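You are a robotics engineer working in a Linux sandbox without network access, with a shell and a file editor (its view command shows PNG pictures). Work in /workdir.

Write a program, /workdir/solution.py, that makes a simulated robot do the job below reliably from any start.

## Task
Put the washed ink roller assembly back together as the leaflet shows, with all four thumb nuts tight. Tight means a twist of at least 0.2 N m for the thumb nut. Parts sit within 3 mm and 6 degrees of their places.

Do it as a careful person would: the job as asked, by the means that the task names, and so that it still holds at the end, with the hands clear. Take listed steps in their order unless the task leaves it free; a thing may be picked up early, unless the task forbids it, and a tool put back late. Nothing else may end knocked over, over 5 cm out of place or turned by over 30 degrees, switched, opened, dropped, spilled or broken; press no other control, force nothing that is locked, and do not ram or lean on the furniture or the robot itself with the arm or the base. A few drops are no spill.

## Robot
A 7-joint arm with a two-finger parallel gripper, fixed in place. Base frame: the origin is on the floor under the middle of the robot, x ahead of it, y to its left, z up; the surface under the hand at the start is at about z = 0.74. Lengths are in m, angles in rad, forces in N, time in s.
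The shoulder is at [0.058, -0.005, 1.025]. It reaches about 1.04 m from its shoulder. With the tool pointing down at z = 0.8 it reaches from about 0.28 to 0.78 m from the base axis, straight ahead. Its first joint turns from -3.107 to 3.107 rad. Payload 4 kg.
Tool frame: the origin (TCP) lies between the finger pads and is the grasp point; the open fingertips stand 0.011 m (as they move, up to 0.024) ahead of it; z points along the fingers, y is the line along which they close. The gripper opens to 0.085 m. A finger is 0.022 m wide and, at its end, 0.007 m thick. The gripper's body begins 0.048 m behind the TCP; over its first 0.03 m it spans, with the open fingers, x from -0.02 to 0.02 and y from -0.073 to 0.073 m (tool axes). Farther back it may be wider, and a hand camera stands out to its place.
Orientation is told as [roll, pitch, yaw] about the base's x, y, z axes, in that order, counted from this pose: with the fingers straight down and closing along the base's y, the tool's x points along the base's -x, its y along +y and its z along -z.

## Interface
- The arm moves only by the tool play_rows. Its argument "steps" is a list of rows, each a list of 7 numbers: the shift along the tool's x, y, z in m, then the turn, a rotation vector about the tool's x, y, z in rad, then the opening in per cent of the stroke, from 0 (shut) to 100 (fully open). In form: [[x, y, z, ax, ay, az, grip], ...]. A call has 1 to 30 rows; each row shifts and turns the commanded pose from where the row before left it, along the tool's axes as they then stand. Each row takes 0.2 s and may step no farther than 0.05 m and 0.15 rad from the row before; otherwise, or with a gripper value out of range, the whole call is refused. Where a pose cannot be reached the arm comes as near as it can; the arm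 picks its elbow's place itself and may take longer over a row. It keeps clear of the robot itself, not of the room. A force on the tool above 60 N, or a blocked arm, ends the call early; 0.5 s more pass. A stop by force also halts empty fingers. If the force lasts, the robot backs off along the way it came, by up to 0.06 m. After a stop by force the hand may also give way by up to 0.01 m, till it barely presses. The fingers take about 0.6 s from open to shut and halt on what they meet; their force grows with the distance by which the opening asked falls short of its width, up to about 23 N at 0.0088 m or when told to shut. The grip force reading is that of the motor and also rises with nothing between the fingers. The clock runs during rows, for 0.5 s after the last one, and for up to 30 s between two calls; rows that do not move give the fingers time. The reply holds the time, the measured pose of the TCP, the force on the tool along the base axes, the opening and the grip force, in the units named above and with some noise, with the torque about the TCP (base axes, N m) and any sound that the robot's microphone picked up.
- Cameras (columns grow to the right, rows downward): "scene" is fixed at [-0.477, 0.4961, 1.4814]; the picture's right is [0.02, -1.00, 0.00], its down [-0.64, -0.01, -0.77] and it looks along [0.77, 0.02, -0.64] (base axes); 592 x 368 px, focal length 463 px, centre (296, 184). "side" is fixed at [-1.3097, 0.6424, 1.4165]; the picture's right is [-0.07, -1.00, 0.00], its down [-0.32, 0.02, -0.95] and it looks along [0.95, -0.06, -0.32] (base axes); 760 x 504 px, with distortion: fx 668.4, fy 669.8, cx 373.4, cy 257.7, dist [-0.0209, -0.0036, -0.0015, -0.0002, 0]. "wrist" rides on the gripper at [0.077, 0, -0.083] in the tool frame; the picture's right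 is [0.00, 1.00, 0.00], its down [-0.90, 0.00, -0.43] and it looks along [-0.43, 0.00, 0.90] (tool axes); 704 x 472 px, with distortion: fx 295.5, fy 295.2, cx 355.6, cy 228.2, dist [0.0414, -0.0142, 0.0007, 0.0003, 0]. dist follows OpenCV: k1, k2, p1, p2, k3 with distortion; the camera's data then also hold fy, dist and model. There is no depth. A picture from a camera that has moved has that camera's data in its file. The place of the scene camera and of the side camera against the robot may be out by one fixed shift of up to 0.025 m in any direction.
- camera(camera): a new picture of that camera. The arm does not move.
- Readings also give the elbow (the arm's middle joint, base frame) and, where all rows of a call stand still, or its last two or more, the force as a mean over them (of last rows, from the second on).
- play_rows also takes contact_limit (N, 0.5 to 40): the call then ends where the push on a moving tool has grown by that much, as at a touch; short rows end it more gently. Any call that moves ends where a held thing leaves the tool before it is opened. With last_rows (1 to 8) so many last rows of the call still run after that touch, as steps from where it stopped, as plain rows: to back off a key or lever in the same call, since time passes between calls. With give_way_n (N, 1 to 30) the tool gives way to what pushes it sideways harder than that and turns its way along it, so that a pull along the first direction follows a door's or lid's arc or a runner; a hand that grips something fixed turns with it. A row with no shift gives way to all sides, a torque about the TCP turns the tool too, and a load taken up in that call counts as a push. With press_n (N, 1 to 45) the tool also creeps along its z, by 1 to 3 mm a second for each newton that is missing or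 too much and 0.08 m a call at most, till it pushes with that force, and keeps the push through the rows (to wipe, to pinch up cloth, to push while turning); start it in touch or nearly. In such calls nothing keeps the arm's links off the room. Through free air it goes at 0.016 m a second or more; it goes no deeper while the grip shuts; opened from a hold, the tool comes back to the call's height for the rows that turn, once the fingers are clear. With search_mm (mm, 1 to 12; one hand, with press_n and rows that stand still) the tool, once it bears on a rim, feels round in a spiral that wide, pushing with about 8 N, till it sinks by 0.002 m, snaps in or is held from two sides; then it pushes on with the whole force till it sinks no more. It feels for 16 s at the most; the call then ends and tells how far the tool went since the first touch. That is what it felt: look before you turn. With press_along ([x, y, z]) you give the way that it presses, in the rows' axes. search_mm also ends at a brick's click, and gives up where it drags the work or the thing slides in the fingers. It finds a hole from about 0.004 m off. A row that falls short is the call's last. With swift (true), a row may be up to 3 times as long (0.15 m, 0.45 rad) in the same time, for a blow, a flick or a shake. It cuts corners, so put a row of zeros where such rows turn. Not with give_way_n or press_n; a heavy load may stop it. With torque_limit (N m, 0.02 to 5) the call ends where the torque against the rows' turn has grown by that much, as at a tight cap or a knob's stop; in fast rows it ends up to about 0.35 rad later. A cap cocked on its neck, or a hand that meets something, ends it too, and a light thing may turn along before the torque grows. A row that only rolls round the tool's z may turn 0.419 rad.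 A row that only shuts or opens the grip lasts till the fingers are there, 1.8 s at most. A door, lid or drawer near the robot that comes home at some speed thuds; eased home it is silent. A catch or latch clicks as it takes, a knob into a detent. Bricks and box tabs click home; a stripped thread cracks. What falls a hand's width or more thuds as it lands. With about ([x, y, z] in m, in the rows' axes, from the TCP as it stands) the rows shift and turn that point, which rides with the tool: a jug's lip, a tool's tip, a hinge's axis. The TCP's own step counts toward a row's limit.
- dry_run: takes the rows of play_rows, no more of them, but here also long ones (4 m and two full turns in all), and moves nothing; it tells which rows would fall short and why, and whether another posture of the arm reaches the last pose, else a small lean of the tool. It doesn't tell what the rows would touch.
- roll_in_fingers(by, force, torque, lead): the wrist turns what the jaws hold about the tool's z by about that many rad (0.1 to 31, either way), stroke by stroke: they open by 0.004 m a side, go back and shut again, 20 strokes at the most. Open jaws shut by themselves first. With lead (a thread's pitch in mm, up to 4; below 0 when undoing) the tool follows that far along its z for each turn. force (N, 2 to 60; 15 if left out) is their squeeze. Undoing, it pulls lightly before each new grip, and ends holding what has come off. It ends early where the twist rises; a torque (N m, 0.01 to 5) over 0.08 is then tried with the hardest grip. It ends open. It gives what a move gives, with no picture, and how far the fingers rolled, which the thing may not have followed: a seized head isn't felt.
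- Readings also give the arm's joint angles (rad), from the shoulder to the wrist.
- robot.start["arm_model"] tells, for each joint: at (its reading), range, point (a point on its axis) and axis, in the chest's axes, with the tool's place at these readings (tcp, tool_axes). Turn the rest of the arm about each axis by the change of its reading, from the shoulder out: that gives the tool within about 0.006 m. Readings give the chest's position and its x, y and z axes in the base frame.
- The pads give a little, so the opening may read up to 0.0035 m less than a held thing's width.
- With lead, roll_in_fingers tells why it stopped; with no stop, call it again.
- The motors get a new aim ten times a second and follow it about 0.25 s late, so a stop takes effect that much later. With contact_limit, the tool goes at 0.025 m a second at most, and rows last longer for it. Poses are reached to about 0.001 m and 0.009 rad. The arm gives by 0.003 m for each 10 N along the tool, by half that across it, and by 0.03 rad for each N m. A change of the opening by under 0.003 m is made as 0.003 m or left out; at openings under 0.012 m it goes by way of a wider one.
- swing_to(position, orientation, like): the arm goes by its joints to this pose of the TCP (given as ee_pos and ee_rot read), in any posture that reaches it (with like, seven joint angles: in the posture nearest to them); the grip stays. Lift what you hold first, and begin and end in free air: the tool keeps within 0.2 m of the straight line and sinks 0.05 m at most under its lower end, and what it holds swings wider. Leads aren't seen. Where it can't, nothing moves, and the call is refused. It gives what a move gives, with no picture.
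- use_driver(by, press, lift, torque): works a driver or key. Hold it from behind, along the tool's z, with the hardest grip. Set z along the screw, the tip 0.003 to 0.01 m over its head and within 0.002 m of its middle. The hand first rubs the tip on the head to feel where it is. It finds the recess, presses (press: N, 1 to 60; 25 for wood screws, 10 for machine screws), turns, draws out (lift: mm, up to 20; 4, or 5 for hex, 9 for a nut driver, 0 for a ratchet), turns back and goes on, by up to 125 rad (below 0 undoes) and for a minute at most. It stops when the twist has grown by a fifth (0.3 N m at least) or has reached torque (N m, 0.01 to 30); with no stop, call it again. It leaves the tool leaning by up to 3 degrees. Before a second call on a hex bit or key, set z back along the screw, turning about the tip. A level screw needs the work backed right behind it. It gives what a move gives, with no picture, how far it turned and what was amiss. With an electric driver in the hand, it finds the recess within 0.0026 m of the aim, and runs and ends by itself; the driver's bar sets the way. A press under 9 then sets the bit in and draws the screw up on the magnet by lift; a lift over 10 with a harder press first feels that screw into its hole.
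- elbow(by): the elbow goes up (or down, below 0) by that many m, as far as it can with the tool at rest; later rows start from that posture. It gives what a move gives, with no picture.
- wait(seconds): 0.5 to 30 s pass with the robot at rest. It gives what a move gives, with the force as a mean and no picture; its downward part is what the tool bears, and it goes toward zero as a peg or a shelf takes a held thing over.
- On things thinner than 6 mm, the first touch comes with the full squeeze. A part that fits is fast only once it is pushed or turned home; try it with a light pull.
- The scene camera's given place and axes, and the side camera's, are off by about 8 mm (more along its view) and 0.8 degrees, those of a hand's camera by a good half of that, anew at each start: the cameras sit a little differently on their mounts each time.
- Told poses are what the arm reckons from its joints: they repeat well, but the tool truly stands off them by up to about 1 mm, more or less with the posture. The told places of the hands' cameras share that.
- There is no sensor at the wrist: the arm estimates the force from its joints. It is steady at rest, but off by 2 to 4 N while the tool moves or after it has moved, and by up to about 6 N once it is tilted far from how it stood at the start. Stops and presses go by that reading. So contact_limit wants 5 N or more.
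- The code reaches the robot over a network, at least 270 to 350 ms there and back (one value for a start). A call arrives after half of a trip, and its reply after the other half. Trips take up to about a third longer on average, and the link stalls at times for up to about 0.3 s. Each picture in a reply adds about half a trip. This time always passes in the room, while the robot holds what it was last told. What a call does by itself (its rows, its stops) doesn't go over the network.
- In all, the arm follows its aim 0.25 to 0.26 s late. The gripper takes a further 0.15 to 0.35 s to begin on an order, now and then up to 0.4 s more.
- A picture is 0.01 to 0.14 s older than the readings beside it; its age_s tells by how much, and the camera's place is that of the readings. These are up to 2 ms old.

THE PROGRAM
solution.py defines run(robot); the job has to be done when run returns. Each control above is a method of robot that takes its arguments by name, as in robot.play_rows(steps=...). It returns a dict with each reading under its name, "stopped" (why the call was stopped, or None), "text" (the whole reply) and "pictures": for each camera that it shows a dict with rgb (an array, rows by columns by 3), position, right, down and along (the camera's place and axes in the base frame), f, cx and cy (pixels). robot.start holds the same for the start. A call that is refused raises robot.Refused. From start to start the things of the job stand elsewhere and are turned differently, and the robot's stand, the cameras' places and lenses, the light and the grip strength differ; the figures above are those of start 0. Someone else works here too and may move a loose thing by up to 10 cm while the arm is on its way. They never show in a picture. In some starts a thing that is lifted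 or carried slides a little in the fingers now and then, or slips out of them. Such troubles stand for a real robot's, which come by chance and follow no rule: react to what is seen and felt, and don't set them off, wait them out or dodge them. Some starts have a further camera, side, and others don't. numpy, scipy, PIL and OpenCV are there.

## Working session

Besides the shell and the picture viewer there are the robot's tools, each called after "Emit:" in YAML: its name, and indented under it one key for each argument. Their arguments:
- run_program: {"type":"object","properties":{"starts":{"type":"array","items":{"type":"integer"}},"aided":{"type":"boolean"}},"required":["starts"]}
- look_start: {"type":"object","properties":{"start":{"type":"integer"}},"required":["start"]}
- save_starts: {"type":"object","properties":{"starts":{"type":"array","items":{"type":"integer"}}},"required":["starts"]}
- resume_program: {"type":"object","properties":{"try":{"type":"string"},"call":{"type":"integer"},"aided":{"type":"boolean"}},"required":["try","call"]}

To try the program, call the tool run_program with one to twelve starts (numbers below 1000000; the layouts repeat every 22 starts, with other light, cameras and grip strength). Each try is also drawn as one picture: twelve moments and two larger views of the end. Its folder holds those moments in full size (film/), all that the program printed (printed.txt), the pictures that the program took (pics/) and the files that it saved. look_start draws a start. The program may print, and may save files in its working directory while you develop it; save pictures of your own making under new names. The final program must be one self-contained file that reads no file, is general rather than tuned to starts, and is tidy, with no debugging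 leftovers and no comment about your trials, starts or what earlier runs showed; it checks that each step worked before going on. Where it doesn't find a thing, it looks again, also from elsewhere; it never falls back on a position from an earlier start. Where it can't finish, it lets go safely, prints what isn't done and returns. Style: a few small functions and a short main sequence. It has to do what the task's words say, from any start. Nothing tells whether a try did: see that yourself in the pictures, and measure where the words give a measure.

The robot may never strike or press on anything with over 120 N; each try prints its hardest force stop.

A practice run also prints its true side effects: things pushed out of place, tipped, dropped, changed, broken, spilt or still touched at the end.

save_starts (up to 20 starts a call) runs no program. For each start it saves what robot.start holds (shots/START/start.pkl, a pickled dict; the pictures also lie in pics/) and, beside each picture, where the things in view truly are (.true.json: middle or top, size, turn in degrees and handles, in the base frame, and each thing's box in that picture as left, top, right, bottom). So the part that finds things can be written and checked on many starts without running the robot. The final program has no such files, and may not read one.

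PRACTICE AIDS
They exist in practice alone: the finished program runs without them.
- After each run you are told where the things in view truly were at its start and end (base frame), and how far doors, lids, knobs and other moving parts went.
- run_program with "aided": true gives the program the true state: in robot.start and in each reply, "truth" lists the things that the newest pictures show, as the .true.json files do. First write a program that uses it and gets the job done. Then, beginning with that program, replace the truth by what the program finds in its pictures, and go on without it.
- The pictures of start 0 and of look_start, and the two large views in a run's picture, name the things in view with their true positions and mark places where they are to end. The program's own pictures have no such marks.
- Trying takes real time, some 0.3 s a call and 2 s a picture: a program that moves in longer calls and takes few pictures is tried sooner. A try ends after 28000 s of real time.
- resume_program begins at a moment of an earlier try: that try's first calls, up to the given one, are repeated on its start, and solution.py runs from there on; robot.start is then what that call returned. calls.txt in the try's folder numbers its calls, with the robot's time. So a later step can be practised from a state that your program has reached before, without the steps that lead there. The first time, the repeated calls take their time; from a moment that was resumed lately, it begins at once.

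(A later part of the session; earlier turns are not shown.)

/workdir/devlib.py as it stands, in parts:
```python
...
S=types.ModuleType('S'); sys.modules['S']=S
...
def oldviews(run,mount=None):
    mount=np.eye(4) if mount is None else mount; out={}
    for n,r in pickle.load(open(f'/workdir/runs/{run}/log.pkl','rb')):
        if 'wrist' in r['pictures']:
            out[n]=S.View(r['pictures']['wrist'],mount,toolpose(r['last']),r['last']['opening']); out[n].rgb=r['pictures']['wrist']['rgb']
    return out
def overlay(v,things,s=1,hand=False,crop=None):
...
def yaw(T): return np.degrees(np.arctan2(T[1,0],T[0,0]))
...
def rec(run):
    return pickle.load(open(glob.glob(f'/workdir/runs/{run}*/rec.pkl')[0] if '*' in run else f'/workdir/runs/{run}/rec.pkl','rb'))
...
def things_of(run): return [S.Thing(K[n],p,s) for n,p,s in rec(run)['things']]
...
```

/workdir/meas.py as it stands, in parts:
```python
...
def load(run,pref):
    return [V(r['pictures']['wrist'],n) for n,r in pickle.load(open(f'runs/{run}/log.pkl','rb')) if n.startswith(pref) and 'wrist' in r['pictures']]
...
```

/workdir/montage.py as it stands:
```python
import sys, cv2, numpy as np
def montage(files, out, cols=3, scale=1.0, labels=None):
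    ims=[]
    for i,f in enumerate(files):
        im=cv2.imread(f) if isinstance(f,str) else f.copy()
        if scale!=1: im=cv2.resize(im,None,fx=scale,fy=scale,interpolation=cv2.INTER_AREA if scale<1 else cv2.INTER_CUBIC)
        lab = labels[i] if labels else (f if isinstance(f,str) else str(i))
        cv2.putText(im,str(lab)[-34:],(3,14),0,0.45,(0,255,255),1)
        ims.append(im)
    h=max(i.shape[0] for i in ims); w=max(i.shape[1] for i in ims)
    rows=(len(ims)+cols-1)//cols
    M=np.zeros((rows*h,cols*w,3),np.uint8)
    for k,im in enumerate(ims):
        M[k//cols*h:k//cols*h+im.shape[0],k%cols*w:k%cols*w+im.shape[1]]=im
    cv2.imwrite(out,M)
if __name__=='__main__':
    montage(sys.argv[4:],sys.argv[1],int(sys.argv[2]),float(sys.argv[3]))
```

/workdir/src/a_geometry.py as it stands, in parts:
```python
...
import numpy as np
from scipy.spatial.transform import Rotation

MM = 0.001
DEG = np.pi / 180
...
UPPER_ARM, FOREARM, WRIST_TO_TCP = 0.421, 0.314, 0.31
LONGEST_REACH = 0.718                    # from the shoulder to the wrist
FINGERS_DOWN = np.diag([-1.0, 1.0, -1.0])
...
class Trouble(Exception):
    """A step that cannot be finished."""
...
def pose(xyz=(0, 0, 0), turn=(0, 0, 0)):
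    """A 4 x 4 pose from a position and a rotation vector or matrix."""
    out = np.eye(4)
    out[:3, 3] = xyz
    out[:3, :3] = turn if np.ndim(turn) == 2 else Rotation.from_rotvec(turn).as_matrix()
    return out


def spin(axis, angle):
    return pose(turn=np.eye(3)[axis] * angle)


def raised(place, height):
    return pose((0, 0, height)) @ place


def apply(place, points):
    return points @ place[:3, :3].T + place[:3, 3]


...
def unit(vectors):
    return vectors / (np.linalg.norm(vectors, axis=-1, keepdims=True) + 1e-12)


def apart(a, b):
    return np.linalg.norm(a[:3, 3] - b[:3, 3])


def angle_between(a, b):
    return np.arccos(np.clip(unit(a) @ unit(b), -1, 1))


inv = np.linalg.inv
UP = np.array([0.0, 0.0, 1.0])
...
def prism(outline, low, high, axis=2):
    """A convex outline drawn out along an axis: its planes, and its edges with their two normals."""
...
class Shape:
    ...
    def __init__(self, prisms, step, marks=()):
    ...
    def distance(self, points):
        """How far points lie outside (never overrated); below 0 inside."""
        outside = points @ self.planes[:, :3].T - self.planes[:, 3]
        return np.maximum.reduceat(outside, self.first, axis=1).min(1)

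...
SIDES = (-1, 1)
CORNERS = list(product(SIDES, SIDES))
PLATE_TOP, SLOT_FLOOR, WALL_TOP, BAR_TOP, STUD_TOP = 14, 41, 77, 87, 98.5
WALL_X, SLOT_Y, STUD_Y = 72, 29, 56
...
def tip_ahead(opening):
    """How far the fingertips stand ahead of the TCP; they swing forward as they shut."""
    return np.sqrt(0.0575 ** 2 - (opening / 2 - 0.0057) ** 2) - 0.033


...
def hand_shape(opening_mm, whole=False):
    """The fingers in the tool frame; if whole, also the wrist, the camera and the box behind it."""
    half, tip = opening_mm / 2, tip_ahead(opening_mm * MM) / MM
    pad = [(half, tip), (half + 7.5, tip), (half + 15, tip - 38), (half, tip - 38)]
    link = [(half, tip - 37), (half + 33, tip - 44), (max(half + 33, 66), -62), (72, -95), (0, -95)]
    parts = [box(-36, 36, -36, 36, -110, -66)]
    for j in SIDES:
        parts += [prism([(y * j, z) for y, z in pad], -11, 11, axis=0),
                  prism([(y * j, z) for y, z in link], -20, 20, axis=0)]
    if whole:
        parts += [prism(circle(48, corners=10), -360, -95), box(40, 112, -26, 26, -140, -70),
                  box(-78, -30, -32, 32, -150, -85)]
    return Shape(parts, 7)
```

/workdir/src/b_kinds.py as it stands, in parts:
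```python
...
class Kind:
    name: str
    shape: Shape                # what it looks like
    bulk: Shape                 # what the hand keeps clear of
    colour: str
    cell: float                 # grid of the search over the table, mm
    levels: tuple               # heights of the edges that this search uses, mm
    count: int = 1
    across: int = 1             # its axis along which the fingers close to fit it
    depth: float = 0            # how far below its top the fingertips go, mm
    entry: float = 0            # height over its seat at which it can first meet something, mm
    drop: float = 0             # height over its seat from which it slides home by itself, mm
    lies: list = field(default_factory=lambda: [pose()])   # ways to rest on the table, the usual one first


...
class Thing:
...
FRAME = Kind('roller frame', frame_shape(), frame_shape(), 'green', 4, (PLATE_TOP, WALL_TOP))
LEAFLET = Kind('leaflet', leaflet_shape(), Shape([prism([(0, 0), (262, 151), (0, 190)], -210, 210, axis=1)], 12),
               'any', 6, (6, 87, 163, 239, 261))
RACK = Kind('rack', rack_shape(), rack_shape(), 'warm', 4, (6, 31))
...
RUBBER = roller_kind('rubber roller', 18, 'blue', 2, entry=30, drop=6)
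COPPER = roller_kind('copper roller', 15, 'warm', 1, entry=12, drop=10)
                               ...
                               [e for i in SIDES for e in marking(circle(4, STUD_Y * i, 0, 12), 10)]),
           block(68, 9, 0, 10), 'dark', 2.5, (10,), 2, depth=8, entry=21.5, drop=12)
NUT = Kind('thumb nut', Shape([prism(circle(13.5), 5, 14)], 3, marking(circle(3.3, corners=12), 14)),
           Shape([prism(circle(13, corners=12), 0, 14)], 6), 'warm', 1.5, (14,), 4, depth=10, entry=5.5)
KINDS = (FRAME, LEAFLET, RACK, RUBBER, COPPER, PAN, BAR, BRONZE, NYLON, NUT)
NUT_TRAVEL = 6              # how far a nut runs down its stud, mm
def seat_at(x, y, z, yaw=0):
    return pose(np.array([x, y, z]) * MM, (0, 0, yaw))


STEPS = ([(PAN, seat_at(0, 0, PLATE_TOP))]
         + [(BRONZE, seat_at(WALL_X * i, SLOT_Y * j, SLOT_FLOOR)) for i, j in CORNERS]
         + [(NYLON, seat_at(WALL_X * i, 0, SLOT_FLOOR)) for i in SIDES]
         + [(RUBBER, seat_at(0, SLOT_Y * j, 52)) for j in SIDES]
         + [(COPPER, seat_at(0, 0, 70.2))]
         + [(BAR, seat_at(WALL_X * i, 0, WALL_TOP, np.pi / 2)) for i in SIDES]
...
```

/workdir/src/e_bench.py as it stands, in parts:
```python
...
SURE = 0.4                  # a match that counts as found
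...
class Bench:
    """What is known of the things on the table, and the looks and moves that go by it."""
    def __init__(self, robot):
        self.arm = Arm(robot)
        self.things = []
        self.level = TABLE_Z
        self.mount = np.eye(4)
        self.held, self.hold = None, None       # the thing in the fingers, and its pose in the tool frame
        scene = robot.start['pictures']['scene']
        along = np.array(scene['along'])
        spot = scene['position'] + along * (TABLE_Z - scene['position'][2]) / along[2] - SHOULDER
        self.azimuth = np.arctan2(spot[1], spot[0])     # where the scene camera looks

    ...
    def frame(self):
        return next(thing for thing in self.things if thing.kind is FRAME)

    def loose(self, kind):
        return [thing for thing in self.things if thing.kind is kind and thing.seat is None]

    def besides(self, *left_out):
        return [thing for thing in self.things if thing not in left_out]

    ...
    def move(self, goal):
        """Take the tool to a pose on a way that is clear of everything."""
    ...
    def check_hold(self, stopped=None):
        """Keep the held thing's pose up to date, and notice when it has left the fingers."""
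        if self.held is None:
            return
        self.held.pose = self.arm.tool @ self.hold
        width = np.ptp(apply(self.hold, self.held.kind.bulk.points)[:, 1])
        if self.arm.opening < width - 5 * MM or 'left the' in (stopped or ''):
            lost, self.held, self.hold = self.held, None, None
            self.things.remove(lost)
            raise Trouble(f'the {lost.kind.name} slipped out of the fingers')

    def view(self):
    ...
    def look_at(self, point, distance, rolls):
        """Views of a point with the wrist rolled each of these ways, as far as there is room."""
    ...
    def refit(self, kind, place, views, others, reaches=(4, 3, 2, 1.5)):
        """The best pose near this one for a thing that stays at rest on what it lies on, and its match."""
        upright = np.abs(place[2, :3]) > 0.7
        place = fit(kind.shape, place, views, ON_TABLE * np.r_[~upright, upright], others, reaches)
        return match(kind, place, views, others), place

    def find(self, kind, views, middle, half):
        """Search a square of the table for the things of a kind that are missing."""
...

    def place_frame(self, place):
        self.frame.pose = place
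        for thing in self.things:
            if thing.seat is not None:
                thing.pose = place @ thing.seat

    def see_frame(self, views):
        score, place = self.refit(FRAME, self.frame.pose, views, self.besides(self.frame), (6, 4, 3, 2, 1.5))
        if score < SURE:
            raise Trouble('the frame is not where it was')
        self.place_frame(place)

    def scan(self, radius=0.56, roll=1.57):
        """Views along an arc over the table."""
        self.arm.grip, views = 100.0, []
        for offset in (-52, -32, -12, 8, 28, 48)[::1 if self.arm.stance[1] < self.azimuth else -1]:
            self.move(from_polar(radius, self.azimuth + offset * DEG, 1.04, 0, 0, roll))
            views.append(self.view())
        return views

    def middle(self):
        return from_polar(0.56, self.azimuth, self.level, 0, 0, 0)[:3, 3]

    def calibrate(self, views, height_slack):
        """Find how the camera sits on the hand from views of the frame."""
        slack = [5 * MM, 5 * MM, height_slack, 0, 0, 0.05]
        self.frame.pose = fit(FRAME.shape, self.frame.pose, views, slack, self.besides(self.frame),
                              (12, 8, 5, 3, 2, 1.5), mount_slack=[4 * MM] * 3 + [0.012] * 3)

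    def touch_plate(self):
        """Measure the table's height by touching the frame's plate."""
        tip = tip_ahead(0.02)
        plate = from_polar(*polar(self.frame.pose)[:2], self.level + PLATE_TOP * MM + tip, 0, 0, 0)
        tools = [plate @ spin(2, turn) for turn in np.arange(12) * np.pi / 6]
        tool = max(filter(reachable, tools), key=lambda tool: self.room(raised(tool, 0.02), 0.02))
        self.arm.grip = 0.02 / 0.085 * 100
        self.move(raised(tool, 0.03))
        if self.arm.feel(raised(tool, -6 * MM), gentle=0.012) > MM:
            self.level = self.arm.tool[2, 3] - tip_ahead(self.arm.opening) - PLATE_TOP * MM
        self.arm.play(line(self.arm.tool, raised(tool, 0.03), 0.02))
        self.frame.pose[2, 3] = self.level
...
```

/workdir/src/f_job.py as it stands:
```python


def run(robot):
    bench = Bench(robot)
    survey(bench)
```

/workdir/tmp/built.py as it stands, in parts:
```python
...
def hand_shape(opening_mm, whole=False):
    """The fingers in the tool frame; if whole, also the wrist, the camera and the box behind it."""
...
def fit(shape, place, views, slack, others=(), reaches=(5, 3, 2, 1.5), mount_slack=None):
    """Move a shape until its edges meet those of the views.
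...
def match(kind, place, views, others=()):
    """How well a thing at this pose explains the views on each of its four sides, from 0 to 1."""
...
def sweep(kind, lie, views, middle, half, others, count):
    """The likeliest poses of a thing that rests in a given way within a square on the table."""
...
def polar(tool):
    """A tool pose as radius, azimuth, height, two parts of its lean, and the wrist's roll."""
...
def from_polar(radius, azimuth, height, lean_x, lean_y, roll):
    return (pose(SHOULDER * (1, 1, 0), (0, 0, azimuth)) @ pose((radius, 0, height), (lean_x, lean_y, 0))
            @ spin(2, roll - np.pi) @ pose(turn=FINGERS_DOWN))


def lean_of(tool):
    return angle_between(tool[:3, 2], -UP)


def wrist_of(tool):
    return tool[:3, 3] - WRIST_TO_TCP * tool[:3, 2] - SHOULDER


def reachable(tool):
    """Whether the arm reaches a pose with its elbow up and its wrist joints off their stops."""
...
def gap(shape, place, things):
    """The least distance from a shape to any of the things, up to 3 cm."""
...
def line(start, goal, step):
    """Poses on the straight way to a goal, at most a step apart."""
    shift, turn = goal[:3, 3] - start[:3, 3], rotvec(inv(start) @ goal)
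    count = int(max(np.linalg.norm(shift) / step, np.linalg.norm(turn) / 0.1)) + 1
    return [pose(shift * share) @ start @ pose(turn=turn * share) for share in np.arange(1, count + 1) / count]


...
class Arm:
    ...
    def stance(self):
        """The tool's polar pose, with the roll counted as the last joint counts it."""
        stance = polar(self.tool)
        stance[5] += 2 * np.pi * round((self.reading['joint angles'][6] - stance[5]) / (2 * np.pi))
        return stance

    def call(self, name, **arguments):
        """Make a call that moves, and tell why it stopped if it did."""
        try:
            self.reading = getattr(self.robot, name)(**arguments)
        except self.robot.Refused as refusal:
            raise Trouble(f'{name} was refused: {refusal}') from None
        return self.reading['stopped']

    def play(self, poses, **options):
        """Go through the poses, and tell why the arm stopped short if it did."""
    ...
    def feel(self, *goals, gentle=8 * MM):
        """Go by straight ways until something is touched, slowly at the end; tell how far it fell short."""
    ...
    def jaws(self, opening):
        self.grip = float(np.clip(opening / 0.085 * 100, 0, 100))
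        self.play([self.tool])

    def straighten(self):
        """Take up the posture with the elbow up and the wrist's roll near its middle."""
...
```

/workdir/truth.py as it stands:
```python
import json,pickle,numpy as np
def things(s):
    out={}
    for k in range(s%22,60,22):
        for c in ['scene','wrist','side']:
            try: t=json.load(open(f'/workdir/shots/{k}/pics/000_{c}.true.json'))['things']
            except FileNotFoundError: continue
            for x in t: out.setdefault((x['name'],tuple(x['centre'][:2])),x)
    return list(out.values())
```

```bash
cd /workdir && python - <<'E'
p='src/e_bench.py'; s=open(p).read()
a=s.index('    def place_frame'); 
s=s[:a]+'''    def place_frame(self, place):
        self.frame.pose = place
        for thing in self.things:
            if thing.seat is not None:
                thing.pose = place @ thing.seat

    def see(self, thing, view):
        """Measure a thing anew where it is thought to lie."""
        score, place = self.refit(thing.kind, thing.pose, [view], self.besides(thing), (6, 4, 3, 2, 1.5))
        if score < SURE:
            self.lose(thing, 'is not where it was')
        if thing.kind is FRAME:
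            self.place_frame(place)
        thing.pose = place

    def see_held(self, view):
        """Measure how the held thing sits in the fingers; it may have slid and turned between the pads."""
        kind, tool, others = self.held.kind, self.arm.tool, self.besides(self.held)
        across = np.abs(self.hold[1, :3]) > 0.7
        slack = np.r_[~across * 3 * MM, across * 0.1]
        found = []
        for x, z, turn in product((0, -4 * MM, 4 * MM), (0, -4 * MM, 4 * MM, 8 * MM), (0, -0.15, 0.15)):
            guess = tool @ pose((x, 0, z), (0, turn, 0)) @ self.hold
            place = fit(kind.shape, guess, [view], slack, (), (8, 5, 3, 2))
            found.append((match(kind, place, [view]), place))
        score, place = max(found, key=lambda pair: pair[0])
        if score > SURE:
            self.held.pose, self.hold = place, inv(tool) @ place

    def lose(self, thing, how):
        self.things.remove(thing)
        self.lost = thing
        raise Trouble(f'the {thing.kind.name} {how}')

    def scan(self, radius=0.56, roll=1.57):
        """Views along an arc over the table."""
        views = []
        self.arm.grip = 100.0
        for offset in (-52, -32, -12, 8, 28, 48)[::1 if self.arm.stance[1] < self.azimuth else -1]:
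            self.move(from_polar(radius, self.azimuth + offset * DEG, 1.04, 0, 0, roll))
            views.append(self.view())
        return views

    def middle(self):
        return from_polar(0.56, self.azimuth, self.level, 0, 0, 0)[:3, 3]

    def calibrate(self, views, height_slack):
        """Find how the camera sits on the hand from views of the frame."""
        slack = [5 * MM, 5 * MM, height_slack, 0, 0, 0.05]
        self.frame.pose = fit(FRAME.shape, self.frame.pose, views, slack, self.besides(self.frame),
                              (12, 8, 5, 3, 2, 1.5), mount_slack=[4 * MM] * 3 + [0.012] * 3)

    def touch_plate(self):
        """Measure the table's height by touching the frame's plate."""
        tip = tip_ahead(0.02) + PLATE_TOP * MM
        tools = [from_polar(*polar(self.frame.pose)[:2], self.level + tip, 0, 0, roll) for roll in (1.6, 0.8, 0, -0.8)]
        tool = max(tools, key=lambda tool: round(self.room(raised(tool, 0.02), 0.02), 2))
        self.arm.grip = 0.02 / 0.085 * 100
        self.move(raised(tool, 0.04))
        if self.arm.feel(raised(tool, -0.012), gentle=0.02) < 2 * MM:
            raise Trouble('the frame could not be felt')
        self.level = self.frame.pose[2, 3] = self.arm.tool[2, 3] - tip
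        self.arm.play(line(self.arm.tool, raised(tool, 0.04), 0.02))
        self.arm.grip = 100.0


def survey(bench):
    """Find all the things, the table's height and how the camera sits."""
    bench.arm.straighten()
    views = bench.scan()
    bench.things = [Thing(FRAME, sweep(FRAME, pose(), views, bench.middle(), 0.35, [], 1)[0])]
    bench.calibrate(views, 0)
    if match(FRAME, bench.frame.pose, views) < SURE:
        raise Trouble('the frame was not found')
    bench.find(LEAFLET, views, bench.frame.pose[:3, 3], 0.3)
    bench.touch_plate()
    bench.things = [bench.frame] + bench.loose(LEAFLET)
    for view in bench.look_at(bench.frame.pose[:3, 3] + 0.03 * UP, 0.27, (2.3, 1.2, 0, -1.2, -2.3)):
        views.append(view)
        bench.calibrate(views, 0)
    bench.things = [bench.frame]
    for kind in KINDS:
        bench.find(kind, views, bench.middle(), 0.6)
    corners = np.vstack([apply(thing.pose, thing.kind.shape.points)[:, :2] for thing in bench.things])
    bench.table = ConvexHull(corners).equations


def look_for(bench, kind):
    """Look for a thing that has gone from its place, and if none of the kind is at hand, look everywhere."""
    if bench.lost is not None:
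        lost, bench.lost, bench.arm.grip = bench.lost, None, 100.0
        spot = np.r_[lost.pose[:2, 3], bench.level]
        bench.find(lost.kind, list(bench.look_at(spot, 0.3, (1.5, -1.5))), spot, 0.2)
    for radius, roll in ((0.62, -1.57), (0.5, 0.0)):
        if not bench.loose(kind):
            bench.find(kind, bench.scan(radius, roll), bench.middle(), 0.6)
    if not bench.loose(kind):
        raise Trouble(f'no {kind.name} was found')
'''
s=s.replace('''            lost, self.held, self.hold = self.held, None, None
            self.things.remove(lost)
            raise Trouble(f'the {lost.kind.name} slipped out of the fingers')
''','''            lost, self.held, self.hold = self.held, None, None
            self.lose(lost, 'slipped out of the fingers')
''')
s=s.replace('''        scene = robot.start''','''        self.lost = None                        # a thing that has just gone from its place
        self.table = None                       # the sides of the part of the table that is known
        scene = robot.start''')
open(p,'w').write(s)
p='src/a_geometry.py'; s=open(p).read()
s=s.replace('from scipy.spatial.transform','from scipy.spatial import ConvexHull\nfrom scipy.spatial.transform')
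open(p,'w').write(s)
E
cat > src/f_plan.py <<'E'


# ---------------------------------------------------------------- choosing grips and places

HOVER = 0.065               # how far the hand stands back to look at a thing
PLAY = 0.010                # how much wider than a thing the fingers open
PAD = 0.011                 # half a finger's width


def backed(tool, distance):
    return tool @ pose((0, 0, -distance))


def width_of(kind, hold):
    return np.ptp(apply(hold, kind.bulk.points)[:, 1])


def twins(kind):
    """Turns, other than end for end, that leave a thing as it was."""
    if kind is NUT:
        return [spin(2, angle * DEG) for angle in range(0, 180, 30)]
    return [spin(0, angle * DEG) for angle in ((0, -12, 12, -24, 24) if kind in (RUBBER, COPPER) else (0,))]


def holds(thing):
    """Ways to hold a thing that is taken from where it lies, as its pose in the tool frame."""
    points = apply(thing.pose, thing.kind.bulk.points)
    middle = apply(thing.pose, (thing.kind.bulk.points.min(0) + thing.kind.bulk.points.max(0)) / 2)
    lowest = max(points[:, 2].max() - thing.kind.depth * MM, points[:, 2].min() + 2 * MM)
    axes = [axis for axis in thing.pose[:3, :3].T if abs(axis[2]) < 0.3 and np.ptp(points @ axis) < 0.07]
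    for axis, side, pitch in product(axes[-1:] if thing.kind is NUT else axes, SIDES, PITCHES):
        ahead = unit(np.cross(axis * side, -UP))
        turn = pose(turn=np.c_[ahead, axis * side, np.cross(ahead, axis * side)]) @ spin(1, pitch * DEG)
        edge = -PAD if pitch > 0 else PAD
        corner = np.r_[middle[:2], lowest] + ahead * edge * max(0, 1 - abs(pitch) / 45)
        yield inv(pose(corner) @ turn @ pose((-edge, 0, -tip_ahead(np.ptp(points @ axis))))) @ thing.pose


PITCHES = (0, -10, 10, -20, 20, -32, 32, -45, 45)


def grips(bench, thing):
    """The tool poses that can take a thing, with their holds, the most upright and roomy first."""
    found = []
    for hold, twin in product(holds(thing), twins(thing.kind)):
        tool, width = thing.pose @ twin @ inv(hold), width_of(thing.kind, hold)
        if all(map(reachable, (tool, backed(tool, HOVER), raised(tool, 0.03)))):
            room = min(bench.room(backed(tool, back), width + PLAY, thing) for back in (0, 0.02, 0.04, HOVER))
            if room > 1.5 * MM:
                found.append((lean_of(tool) - 40 * min(room, 6 * MM) + 0.01 * abs(polar(tool)[5]), tool, hold))
    return [(tool, hold) for _, tool, hold in sorted(found, key=lambda entry: entry[0])]


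def seating(bench, thing, seat, hold):
    """The thing's pose in the frame at which it is best let go from this hold, or None."""
    kind, found = thing.kind, []
    if abs(hold[1, kind.across]) < 0.9 or angle_between(hold[:3, 2], -UP) > kind.pitch * DEG:
        return None
    for end, twin in product((0, np.pi), twins(kind)):
        for height in np.arange(kind.drop + 1) * MM:
            place = raised(seat, height) @ spin(2, end) @ twin
            tool = bench.frame.pose @ place @ inv(hold)
            if not (reachable(tool) and reachable(raised(tool, kind.entry * MM + ABOVE - height))):
                break
            if bench.room(tool, width_of(kind, hold) + PLAY, thing) > MM:
                found.append((lean_of(tool) + 20 * height + 0.01 * abs(polar(tool)[5]), place))
                break
    return min(found, key=lambda entry: entry[0])[1] if found else None


ABOVE = 0.015               # how far over its entry a thing is held while it is measured


def free_places(bench, thing, hold, keep_free=()):
    """Poses in which the thing can be set down upright within easy reach, the best first."""
    kind, others = thing.kind, bench.besides(thing) + list(keep_free)
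    spots = [from_polar(radius, bench.azimuth + offset * DEG, bench.level, 0, 0, 0)[:3, 3]
             for radius, offset in product(np.arange(0.42, 0.69, 0.03), range(-66, 54, 3))]
    reach = np.linalg.norm(kind.bulk.points[:, :2], axis=1).max()
    spots = np.array([spot for spot in spots if (bench.table @ np.r_[spot[:2], 1]).max() < 0.01 - 0.7 * reach])
    free = np.min([other.kind.bulk.distance(apply(inv(other.pose), spots + 5 * MM * UP)) for other in others], axis=0)
    merit = np.minimum(free - reach, 0.05) - 0.03 * np.linalg.norm(spots - thing.pose[:3, 3], axis=1)
    for spot in spots[np.argsort(-merit)[:12]]:
        places = [pose(spot, (0, 0, yaw * DEG)) @ rest_of(kind) for yaw in range(0, 360, 30)]
        for place in sorted(places, key=lambda place: abs(polar(place @ inv(hold))[5])):
            tool = place @ inv(hold)
            if (reachable(tool) and reachable(backed(tool, HOVER)) and gap(kind.bulk, place, others) > 0.012
                    and bench.room(tool, width_of(kind, hold) + PLAY, thing) > 3 * MM):
                yield place


def rest_of(kind):
    return raised(pose(), -kind.bulk.points[:, 2].min())


def studs_beyond_reach(place):
    """By how much the farthest stud of a frame at this pose is too far for an upright hand."""
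    over = [place @ seat_at(WALL_X * i, STUD_Y * j, STUD_TOP + 45) @ pose(turn=FINGERS_DOWN) for i, j in CORNERS]
    return max(np.linalg.norm(wrist_of(tool)) for tool in over) - LONGEST_REACH


def nearer_frame(bench, first):
    """A pose for the frame, close to its first one, from which all its studs are within easy reach."""
    fixed = bench.loose(LEAFLET) + bench.loose(RACK)
    found = []
    for shift, heading, turn in product(np.arange(0, 44, 6) * MM, range(0, 360, 15), range(-20, 21, 4)):
        place = pose(shift * np.array([np.cos(heading * DEG), np.sin(heading * DEG), 0])) @ first @ spin(2, turn * DEG)
        found.append((20 * max(studs_beyond_reach(place) + 6 * MM, 0) + shift + 0.06 * abs(turn * DEG), place))
    for _, place in sorted(found, key=lambda entry: entry[0]):
        if all(gap(FRAME.bulk, step, fixed) > 4 * MM for step in line(bench.frame.pose, place, 0.01)):
            return place
    raise Trouble('there is no room to draw the frame nearer')
E
cat > src/g_job.py <<'E'


# ---------------------------------------------------------------- the job

def pick(bench, thing, tool, hold):
    """Look at a thing from close by, grip it and lift it."""
    arm, width, before = bench.arm, width_of(thing.kind, hold), thing.pose
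    arm.grip = (width + PLAY) / 0.085 * 100
    bench.move(backed(tool, HOVER))
    bench.see(thing, bench.view())
    if apart(before, thing.pose) > 5 * MM:
        raise Trouble(f'the {thing.kind.name} has moved')
    tool = thing.pose @ inv(before) @ tool
    if arm.feel(backed(tool, HOVER - 0.015), tool) < 2 * MM:
        arm.jaws(0)
        if abs(arm.opening - width + MM) < 3.5 * MM:
            bench.held, bench.hold = thing, hold.copy()
            bench.hold[[0, 2], 3] = (inv(arm.tool) @ thing.pose)[[0, 2], 3]
            bench.check_hold(arm.play(line(arm.tool, raised(arm.tool, 0.03), 0.01)))
            return
        arm.jaws(width + PLAY)
    arm.play(line(arm.tool, backed(tool, HOVER), 0.02))
    bench.lose(thing, 'could not be gripped')


def let_go(bench, away):
    """Open the fingers and take them out along a way given in the base frame."""
    arm = bench.arm
    arm.jaws(width_of(bench.held.kind, bench.hold) + PLAY)
    bench.held = bench.hold = None
    start = arm.tool
    arm.play(line(start, pose(away) @ start, 0.015))


def set_down(bench, keep_free=()):
    """Stand the held thing on a free spot of the table."""
    arm, thing = bench.arm, bench.held
    place = next(free_places(bench, thing, bench.hold, keep_free), None)
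    if place is None:
        raise Trouble(f'there is no free place for the {thing.kind.name}')
    bench.move(raised(place, 0.03) @ inv(bench.hold))
    bench.see_held(bench.view())
    tool = place @ inv(bench.hold)
    arm.feel(raised(tool, 0.015), raised(tool, -MM))
    bench.check_hold()
    let_go(bench, -HOVER * tool[:3, 2])
    thing.pose = place
    bench.see(thing, bench.view())


def fetch(bench, things, keep_free=()):
    """Move one of these things to a place where it is easy to take."""
    for thing in things:
        for tool, hold in grips(bench, thing):
            if next(free_places(bench, thing, hold, keep_free), None) is not None:
                pick(bench, thing, tool, hold)
                return set_down(bench, keep_free)
    raise Trouble(f'no {things[0].kind.name} can be reached')


def take(bench, kind, seat):
    """Get a thing of this kind into the fingers, held so that it can go into the seat."""
    for _ in range(3):
        look_for(bench, kind)
        things = sorted(bench.loose(kind), key=lambda thing: apart(thing.pose, bench.frame.pose))
        for thing in things:
            for tool, hold in grips(bench, thing):
                if seating(bench, thing, seat, hold) is not None:
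                    return pick(bench, thing, tool, hold)
        fetch(bench, things)
    raise Trouble(f'no {kind.name} can be held as its seat needs')


def insert(bench, seat):
    """Carry the held thing over its seat, measure it and the frame, and feel it home."""
    arm, thing, kind = bench.arm, bench.held, bench.held.kind
    entry = raised(seat, kind.entry * MM)
    for looked in (False, True):
        place = seating(bench, thing, seat, bench.hold)
        if place is None:
            set_down(bench)
            raise Trouble(f'the {kind.name} had to be taken anew')
        tool = bench.frame.pose @ place @ inv(bench.hold)
        depth = entry[2, 3] - place[2, 3]
        if not looked or apart(arm.tool, raised(tool, depth + ABOVE)) > 0.015:
            bench.move(raised(tool, depth + ABOVE))
        if not looked:
            view = bench.view()
            bench.see_held(view)
            bench.see(bench.frame, view)
    short = arm.feel(raised(tool, depth + 6 * MM), tool, gentle=depth + 3 * MM)
    bench.check_hold(arm.reading['stopped'])
    if short > 2 * MM:
        down = (-UP @ arm.tool[:3, :3]).tolist()
        bench.check_hold(arm.play([arm.tool] * 3, press_n=10, search_mm=3, press_along=down))
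    if arm.tool[2, 3] - tool[2, 3] > 2.5 * MM:
        bench.check_hold(arm.play(line(arm.tool, raised(tool, depth + ABOVE), 0.01)))
        raise Trouble(f'the {kind.name} did not go in')
    thing.seat = pose(seat[:3, 3], place[:3, :3])
    let_go(bench, (0, 0, 0) if kind is NUT else 0.05 * UP)
    bench.place_frame(bench.frame.pose)
    return thing


def tighten(bench, nut):
    """Run a nut down its stud until it takes the torque."""
    arm = bench.arm
    over = raised(nut.pose, 4 * MM + tip_ahead(0.026))
    arm.play(line(arm.tool, from_polar(*polar(over)[:3], 0, 0, arm.stance[5]), 0.01))
    for _ in range(6):
        stopped = arm.call('roll_in_fingers', by=31, force=15, torque=TORQUE, lead=1.0)
        if stopped:
            break
    arm.grip = (0.026 + PLAY) / 0.085 * 100
    arm.play(line(arm.tool, raised(arm.tool, 0.04), 0.015))
    if 'torque asked' not in (stopped or ''):
        raise Trouble(f'the nut did not come tight: {stopped}')
    nut.seat = raised(nut.seat, -NUT_TRAVEL * MM)
    bench.place_frame(bench.frame.pose)


TORQUE = 0.35


def check(bench, thing):
    """Make sure by a picture that a thing sits in its seat."""
    view = bench.view()
    bench.see(bench.frame, view)


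def fit_part(bench, kind, seat):
    for _ in range(6):
        try:
            if bench.held is None:
                take(bench, kind, seat)
            thing = insert(bench, seat)
            if kind is NUT:
                tighten(bench, thing)
            return check(bench, thing)
        except Trouble as trouble:
            print(f'{trouble}; trying again')
    raise Trouble(f'the {kind.name} could not be fitted')


def draw_frame_near(bench):
    """Slide the frame a little, gripped across its long ribs, if its far studs are out of reach."""
    arm, first = bench.arm, bench.frame.pose
    for _ in range(3):
        if studs_beyond_reach(bench.frame.pose) < 0:
            return
        goal = nearer_frame(bench, first)
        way = [Thing(FRAME, place) for place in line(bench.frame.pose, goal, 0.015)]
        for thing in bench.things:
            if thing.kind.depth and gap(thing.kind.bulk, thing.pose, way) < 4 * MM:
                fetch(bench, [thing], way)
        grips = [seat_at(0, 0, PLATE_TOP + 1 + tip_ahead(RIB_SPAN) / MM, end) @ pose(turn=FINGERS_DOWN) for end in (0, np.pi)]
        grip = min(grips, key=lambda grip: abs(polar(bench.frame.pose @ grip)[5]))
        arm.grip = (RIB_SPAN + PLAY) / 0.085 * 100
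        bench.move(raised(bench.frame.pose @ grip, HOVER))
        bench.see(bench.frame, bench.view())
        arm.feel(raised(bench.frame.pose @ grip, 0.04), bench.frame.pose @ grip)
        arm.jaws(0)
        arm.play(line(arm.tool, goal @ grip, 3 * MM))
        arm.jaws(RIB_SPAN + PLAY)
        bench.place_frame(goal)
        arm.play(line(arm.tool, raised(arm.tool, HOVER), 0.02))
        bench.see(bench.frame, bench.view())


RIB_SPAN = 0.0666


def leave(bench):
    if bench.held is not None:
        set_down(bench)
    bench.move(from_polar(0.45, bench.arm.stance[1], 1.05, 0, 0, 1.57))


def run(robot):
    bench, steps = Bench(robot), list(STEPS)
    try:
        survey(bench)
        draw_frame_near(bench)
        while steps:
            fit_part(bench, *steps[0])
            steps.pop(0)
    except Trouble as trouble:
        print(f'Stopped, as {trouble}. Not fitted: {", ".join(kind.name for kind, _ in steps)}.')
    leave(bench)
E
rm src/f_job.py
python - <<'E'
p='/workdir/src/b_kinds.py'; s=open(p).read()
s=s.replace('''    entry: float = 0 ''','''    pitch: float = 22           # how far the hand may lean while it fits it, degrees
    entry: float = 0 ''')
s=s.replace("(10,), 2, depth=8,","(10,), 2, depth=8, pitch=8,").replace("4, depth=10, entry=5.5","4, depth=10, pitch=8, entry=5.5")
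open(p,'w').write(s)
E
cat > t5.py <<'E'
from devlib import *
class R: 
    start=rec('009_start64')['start']
def bench_of(run):
    b=S.Bench.__new__(S.Bench); r=rec(run)
    class R: start=r['start']
    b.__init__(R); b.things=things_of(run); b.level=r['level']; b.mount=r['mount']
    b.table=S.ConvexHull(np.vstack([S.apply(t.pose,t.kind.shape.points)[:,:2] for t in b.things])).equations
    return b
def plan_all(b):
    sb=S.studs_beyond_reach(b.frame.pose); print('beyond %.3f'%sb,end=' ')
    if sb>0:
        t=time.time(); g=S.nearer_frame(b,b.frame.pose); way=[S.Thing(S.FRAME,p) for p in S.line(b.frame.pose,g,.015)]
        print('drag %.3f %.0f -> %.3f'%(S.apart(g,b.frame.pose),yaw(S.inv(b.frame.pose)@g),S.studs_beyond_reach(g)),[t.kind.name for t in b.things if t.kind.depth and S.gap(t.kind.bulk,t.pose,way)<.004],'t%.1f'%(time.time()-t),end=' ')
        b.place_frame(g)
    for kind,seat in S.STEPS:
        t0=time.time(); done=False
        for rep in range(3):
            th=sorted(b.loose(kind),key=lambda t:S.apart(t.pose,b.frame.pose))
            if not th: print('MISSING',kind.name,end=' '); break
            G={t:S.grips(b,t) for t in th}
            for t in th:
                for tool,hold in G[t]:
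                    p=S.seating(b,t,seat,hold)
                    if p is not None:
                        print('%s:%.0f/h%.0f'%(kind.name[:3],np.degrees(S.lean_of(tool)),(p[2,3]-seat[2,3])*1000),end=' '); t.seat=S.raised(seat,-.006*(kind is S.NUT)); b.place_frame(b.frame.pose); done=True; break
                if done: break
            if done: break
            for t in th:
                for tool,hold in G[t]:
                    p=next(S.free_places(b,t,hold),None)
                    if p is not None:
                        print('[fetch r%.2f %.0f room%.0f->r%.2f]'%(S.polar(t.pose)[0],np.degrees(S.lean_of(tool)),1000*b.room(tool,S.width_of(kind,hold)+.01,t),S.polar(p)[0]),end=''); t.pose=p; done=True; break
                if done: break
            if not done: print('FAIL',kind.name,[(t.pose[:2,3].round(3),len(G[t])) for t in th],end=' '); th[0].seat=seat; b.place_frame(b.frame.pose); break
            done=False
    print()
if __name__=='__main__':
    for run in sys.argv[1:]:
        t=time.time(); print(run,end=' '); plan_all(bench_of(run)); print('   t %.1f'%(time.time()-t))
E
python t5.py 009_start57 009_start64
```

```text
009_start57 beyond -0.063 dri:0/h0 bro:0/h0 bro:0/h0 bro:0/h0 bro:0/h0 nyl:0/h0 FAIL nylon bearing [(array([0.349, 0.837]), 0)] rub:0/h0 rub:0/h0 MISSING copper roller kee:0/h0 kee:0/h0 thu:0/h0 [fetch r0.81 20 room9->r0.66]thu:0/h0 [fetch r0.72 10 room9->r0.42]thu:0/h0 [fetch r0.74 10 room9->r0.66]thu:0/h0 
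   t 4.5
009_start64 beyond 0.057 drag 0.042 12 -> 0.004 ['bronze bearing'] t0.2 dri:0/h0 bro:0/h0 bro:0/h0 bro:10/h0 [fetch r0.58 20 room2->r0.51]bro:0/h0 nyl:0/h0 [fetch r0.75 10 room13->r0.48]nyl:0/h0 rub:0/h0 rub:0/h0 cop:0/h7 kee:0/h7 [fetch r0.81 20 room6->r0.66]kee:0/h7 [fetch r0.70 0 room9->r0.66][fetch r0.66 0 room9->r0.66][fetch r0.66 0 room9->r0.66]thu:0/h0 [fetch r0.63 0 room9->r0.63][fetch r0.63 0 room9->r0.63][fetch r0.63 0 room9->r0.63]thu:0/h0 
   t 11.7
```

```bash
cd /workdir && sed -i 's/^LONGEST_REACH = 0.718 /LONGEST_REACH = 0.724 /' src/a_geometry.py && python - <<'E'
from t5 import *
b=bench_of('009_start57')
t=max(b.loose(S.NYLON),key=lambda t:t.pose[1,3])
print(S.inv(b.loose(S.LEAFLET)[0].pose)@t.pose)
for hold in S.holds(t):
    tool=t.pose@S.inv(hold); w=S.width_of(t.kind,hold)
    span=np.linalg.norm(S.wrist_of(tool))
    if span<.78: print(round(w,3),S.polar(tool).round(2),'span %.3f'%span,[S.reachable(x) for x in (tool,S.backed(tool,.065),S.raised(tool,.03))],[round(1000*b.room(S.backed(tool,k),w+.01,t)) for k in (0,.02,.04,.065)])
E
python - <<'E'
from montage import *
import glob
ims=[]
for f,box in [('start0/pics/000_side.png',None),('shots/6/pics/000_side.png',None),('runs/009_start57/film/'+sorted(__import__('os').listdir('/workdir/runs/009_start57/film'))[7],None),('runs/009_start57/film/'+sorted(__import__('os').listdir('/workdir/runs/009_start57/film'))[9],None)]:
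    im=cv2.imread('/workdir/'+f)
    if im is not None: ims.append(im)
print(sorted(__import__('os').listdir('/workdir/runs/009_start57/film')))
montage(ims,'/workdir/tmp/a.png',2)
E
```

```text
[[ 4.66569998e-02 -9.98910969e-01  7.96163589e-12  1.10670128e-01]
 [ 9.98910969e-01  4.66569998e-02 -1.78356793e-11  2.75189515e-01]
 [ 1.74447896e-11  8.78512471e-12  1.00000000e+00 -1.87064475e-10]
 [ 0.00000000e+00  0.00000000e+00  0.00000000e+00  1.00000000e+00]]
0.019 [ 0.88  1.24  0.79 -0.26 -0.49 -0.49] span 0.739 [False, np.True_, False] [-3, 0, 6, 13]
0.019 [ 0.88  1.24  0.79 -0.37 -0.69 -0.49] span 0.692 [np.True_, np.True_, np.True_] [0, 5, 11, 19]
0.019 [ 0.88  1.24  0.79 -0.26 -0.49  2.65] span 0.739 [False, np.False_, False] [-3, 0, 6, 13]
0.019 [ 0.88  1.24  0.79 -0.37 -0.69  2.65] span 0.692 [np.False_, np.False_, np.False_] [0, 5, 11, 19]
['00_0s.png', '01_6s.png', '02_11s.png', '03_11s.png', '04_16s.png', '05_28s.png', '06_35s.png', '07_43s.png', '08_51s.png', '09_51s.png', '10_56s.png', '11_57s.png']
```

View /workdir/tmp/a.png

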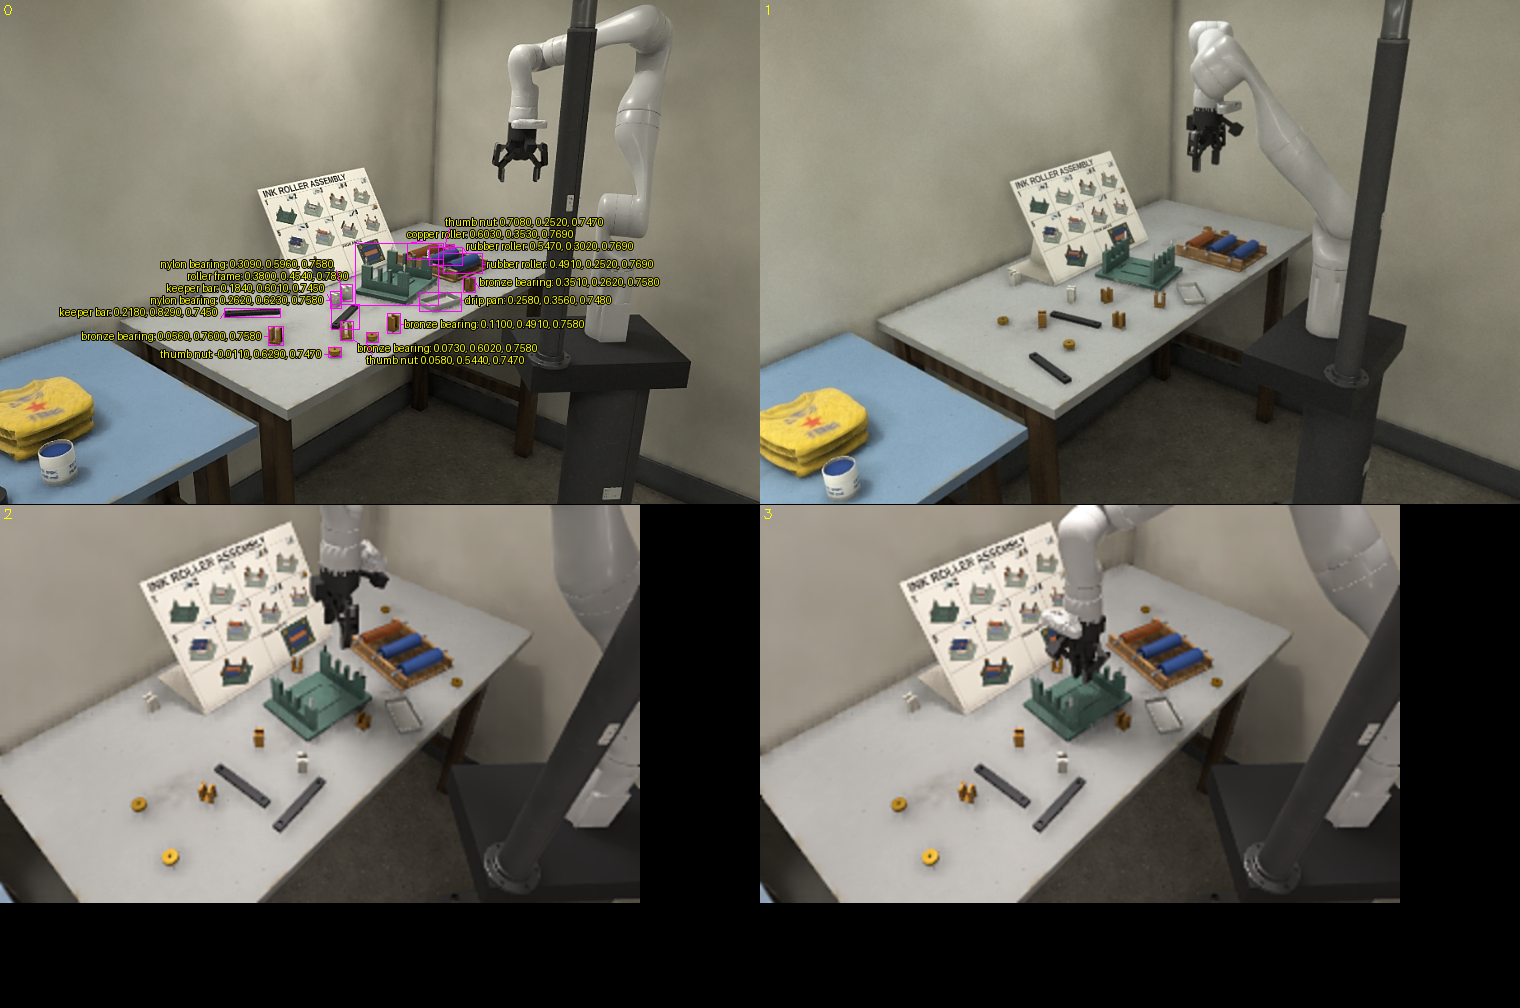

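```bash
cd /workdir && python - <<'E'
p='src/a_geometry.py'; s=open(p).read()
a=s.index("    pad = [(half, tip)"); b=s.index("    if whole:")
s=s[:a]+'''    swing = np.arccos((half - 5.7) / 57.5) - 0.99
    y, z = 30.6 + 31.7 * np.cos(swing), -83.5 + 31.7 * np.sin(swing)     # the outer knuckle
    pad = [(half, tip), (half + 7.5, tip), (half + 15, tip - 38), (half, tip - 38)]
    link = [(half, tip - 37), (half + 30, tip - 44), (y + 9, z + 4), (y + 6, z - 8), (30, -95), (0, -95)]
    link = np.array(link)[ConvexHull(link).vertices]
    parts = [box(-36, 36, -36, 36, -110, -64)]
    for j in SIDES:
        parts += [prism(np.array(pad) * (j, 1), -11, 11, axis=0), prism(link * (j, 1), -20, 20, axis=0)]
'''+s[b:]
open(p,'w').write(s)
p='src/f_plan.py'; s=open(p).read()
s=s.replace("-45, 45)","-45, 45, -56, 56)")
open(p,'w').write(s)
E
python t5.py 009_start57 009_start64; python - <<'E'
from devlib import *
cal=pickle.load(open('tmp/fr2.2.pkl','rb'))[2]; mount=S.pose(cal[:3],cal[3:])
V=oldviews('005_start0',mount)
montage([overlay(V[k],[],hand=True) for k in ('br1_hover','pan_hover','bar_grip','pan_grip')],'tmp/a.png',2)
E
```

```text
009_start57 beyond -0.069 dri:0/h0 bro:0/h0 bro:0/h0 bro:0/h0 bro:0/h0 nyl:0/h0 FAIL nylon bearing [(array([0.349, 0.837]), 0)] rub:0/h0 rub:0/h0 MISSING copper roller kee:0/h0 kee:0/h0 thu:0/h0 [fetch r0.81 20 room9->r0.66]thu:0/h0 [fetch r0.72 10 room9->r0.42]thu:0/h0 [fetch r0.74 10 room9->r0.66]thu:0/h0 
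   t 3.8
009_start64 beyond 0.051 drag 0.042 12 -> -0.002 ['bronze bearing'] t0.1 dri:0/h0 bro:0/h0 bro:0/h0 bro:10/h0 [fetch r0.58 20 room2->r0.51]bro:0/h0 nyl:0/h0 [fetch r0.75 10 room12->r0.48]nyl:0/h0 rub:0/h0 rub:0/h0 cop:0/h7 kee:0/h7 [fetch r0.81 20 room6->r0.66]kee:0/h7 thu:0/h0 thu:0/h0 thu:0/h0 thu:0/h0 
   t 4.9
```

View /workdir/tmp/a.png

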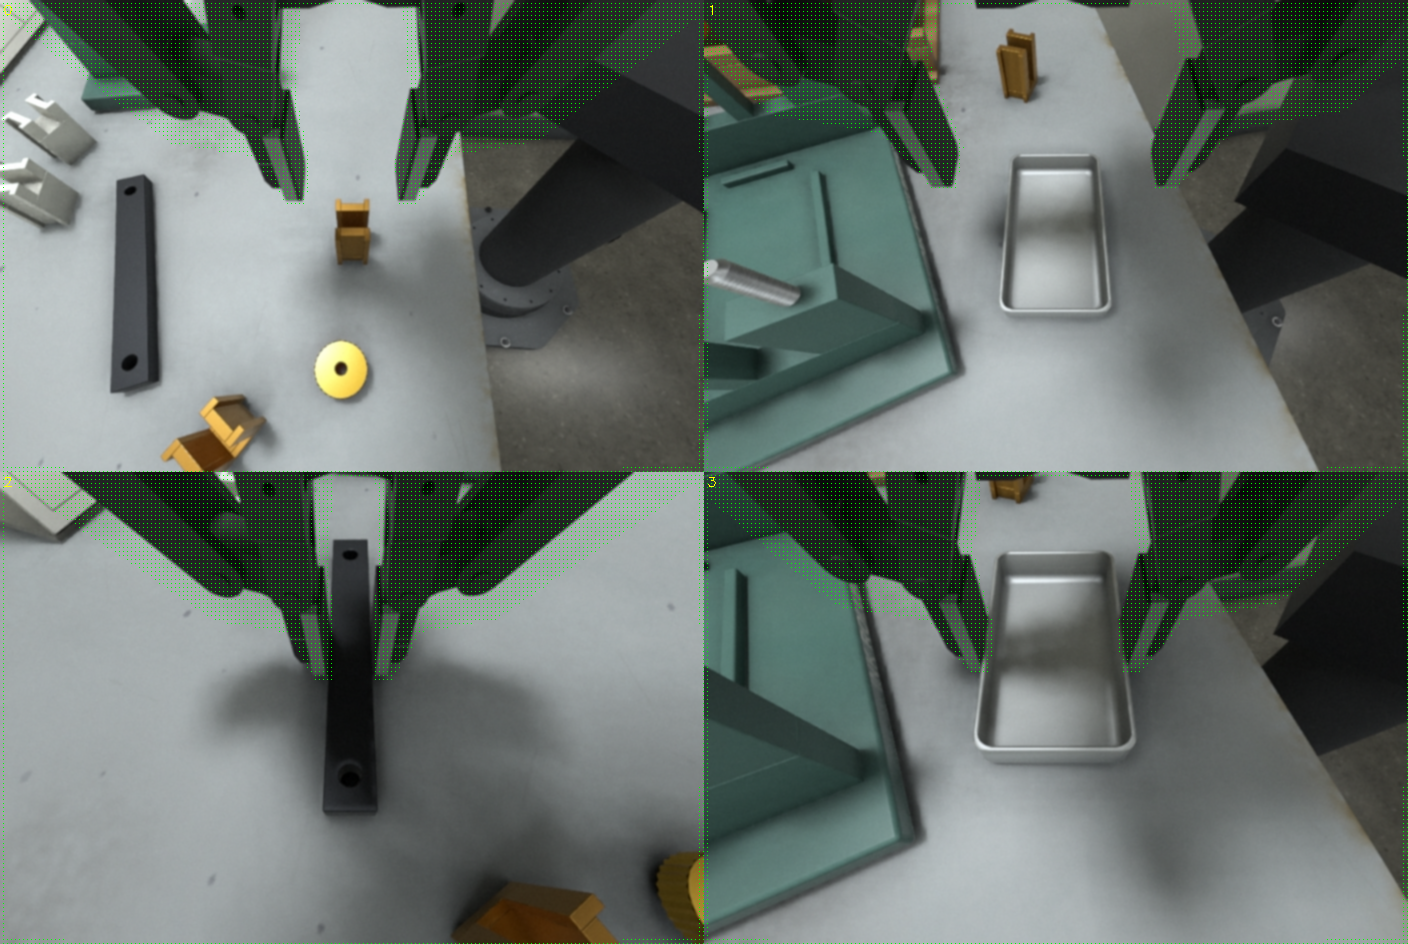

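```bash
cd /workdir && cat > t6.py <<'E'
from t5 import *
b=bench_of('009_start57')
t=max(b.loose(S.NYLON),key=lambda t:t.pose[1,3]); L=b.loose(S.LEAFLET)[0]
for hold in S.holds(t):
    tool=t.pose@S.inv(hold); w=S.width_of(t.kind,hold)
    span=np.linalg.norm(S.wrist_of(tool))
    if span<.75:
        h=S.hand_shape(round((w+.01)*1000),True); d=L.kind.bulk.distance(S.apply(S.inv(L.pose)@tool,h.points))
        print(round(w,3),S.polar(tool).round(2),'span %.3f'%span,[bool(S.reachable(x)) for x in (tool,S.backed(tool,.065),S.raised(tool,.03))],[round(1000*b.room(S.backed(tool,k),w+.01,t)) for k in (0,.02,.04,.065)],(h.points[d.argmin()]*1000).round(),(S.apply(S.inv(L.pose)@tool,h.points[d.argmin()])*1000).round())
E
python t6.py
```

```text
0.019 [ 0.88  1.24  0.79 -0.26 -0.49 -0.49] span 0.739 [False, True, False] [-2, 0, 7, 14] [ 17.  68. -66.] [ 80. 208. 108.]
0.019 [ 0.88  1.24  0.79 -0.37 -0.69 -0.49] span 0.692 [True, True, True] [-1, 4, 11, 21] [ 17.  68. -66.] [ 63. 209. 100.]
0.019 [ 0.87  1.25  0.78 -0.46 -0.86 -0.5 ] span 0.662 [True, True, True] [1, 8, 15, 24] [ 20.  67. -63.] [ 52. 211.  91.]
0.019 [ 0.88  1.24  0.79 -0.26 -0.49  2.65] span 0.739 [False, False, False] [-2, 0, 7, 14] [-17. -68. -66.] [ 80. 208. 108.]
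0.019 [ 0.88  1.24  0.79 -0.37 -0.69  2.65] span 0.692 [False, False, False] [-1, 4, 11, 21] [-17. -68. -66.] [ 63. 209. 100.]
0.019 [ 0.87  1.25  0.78 -0.46 -0.86  2.65] span 0.662 [False, False, False] [-11, 0, 11, 24] [-20. -67. -63.] [ 52. 211.  91.]
```

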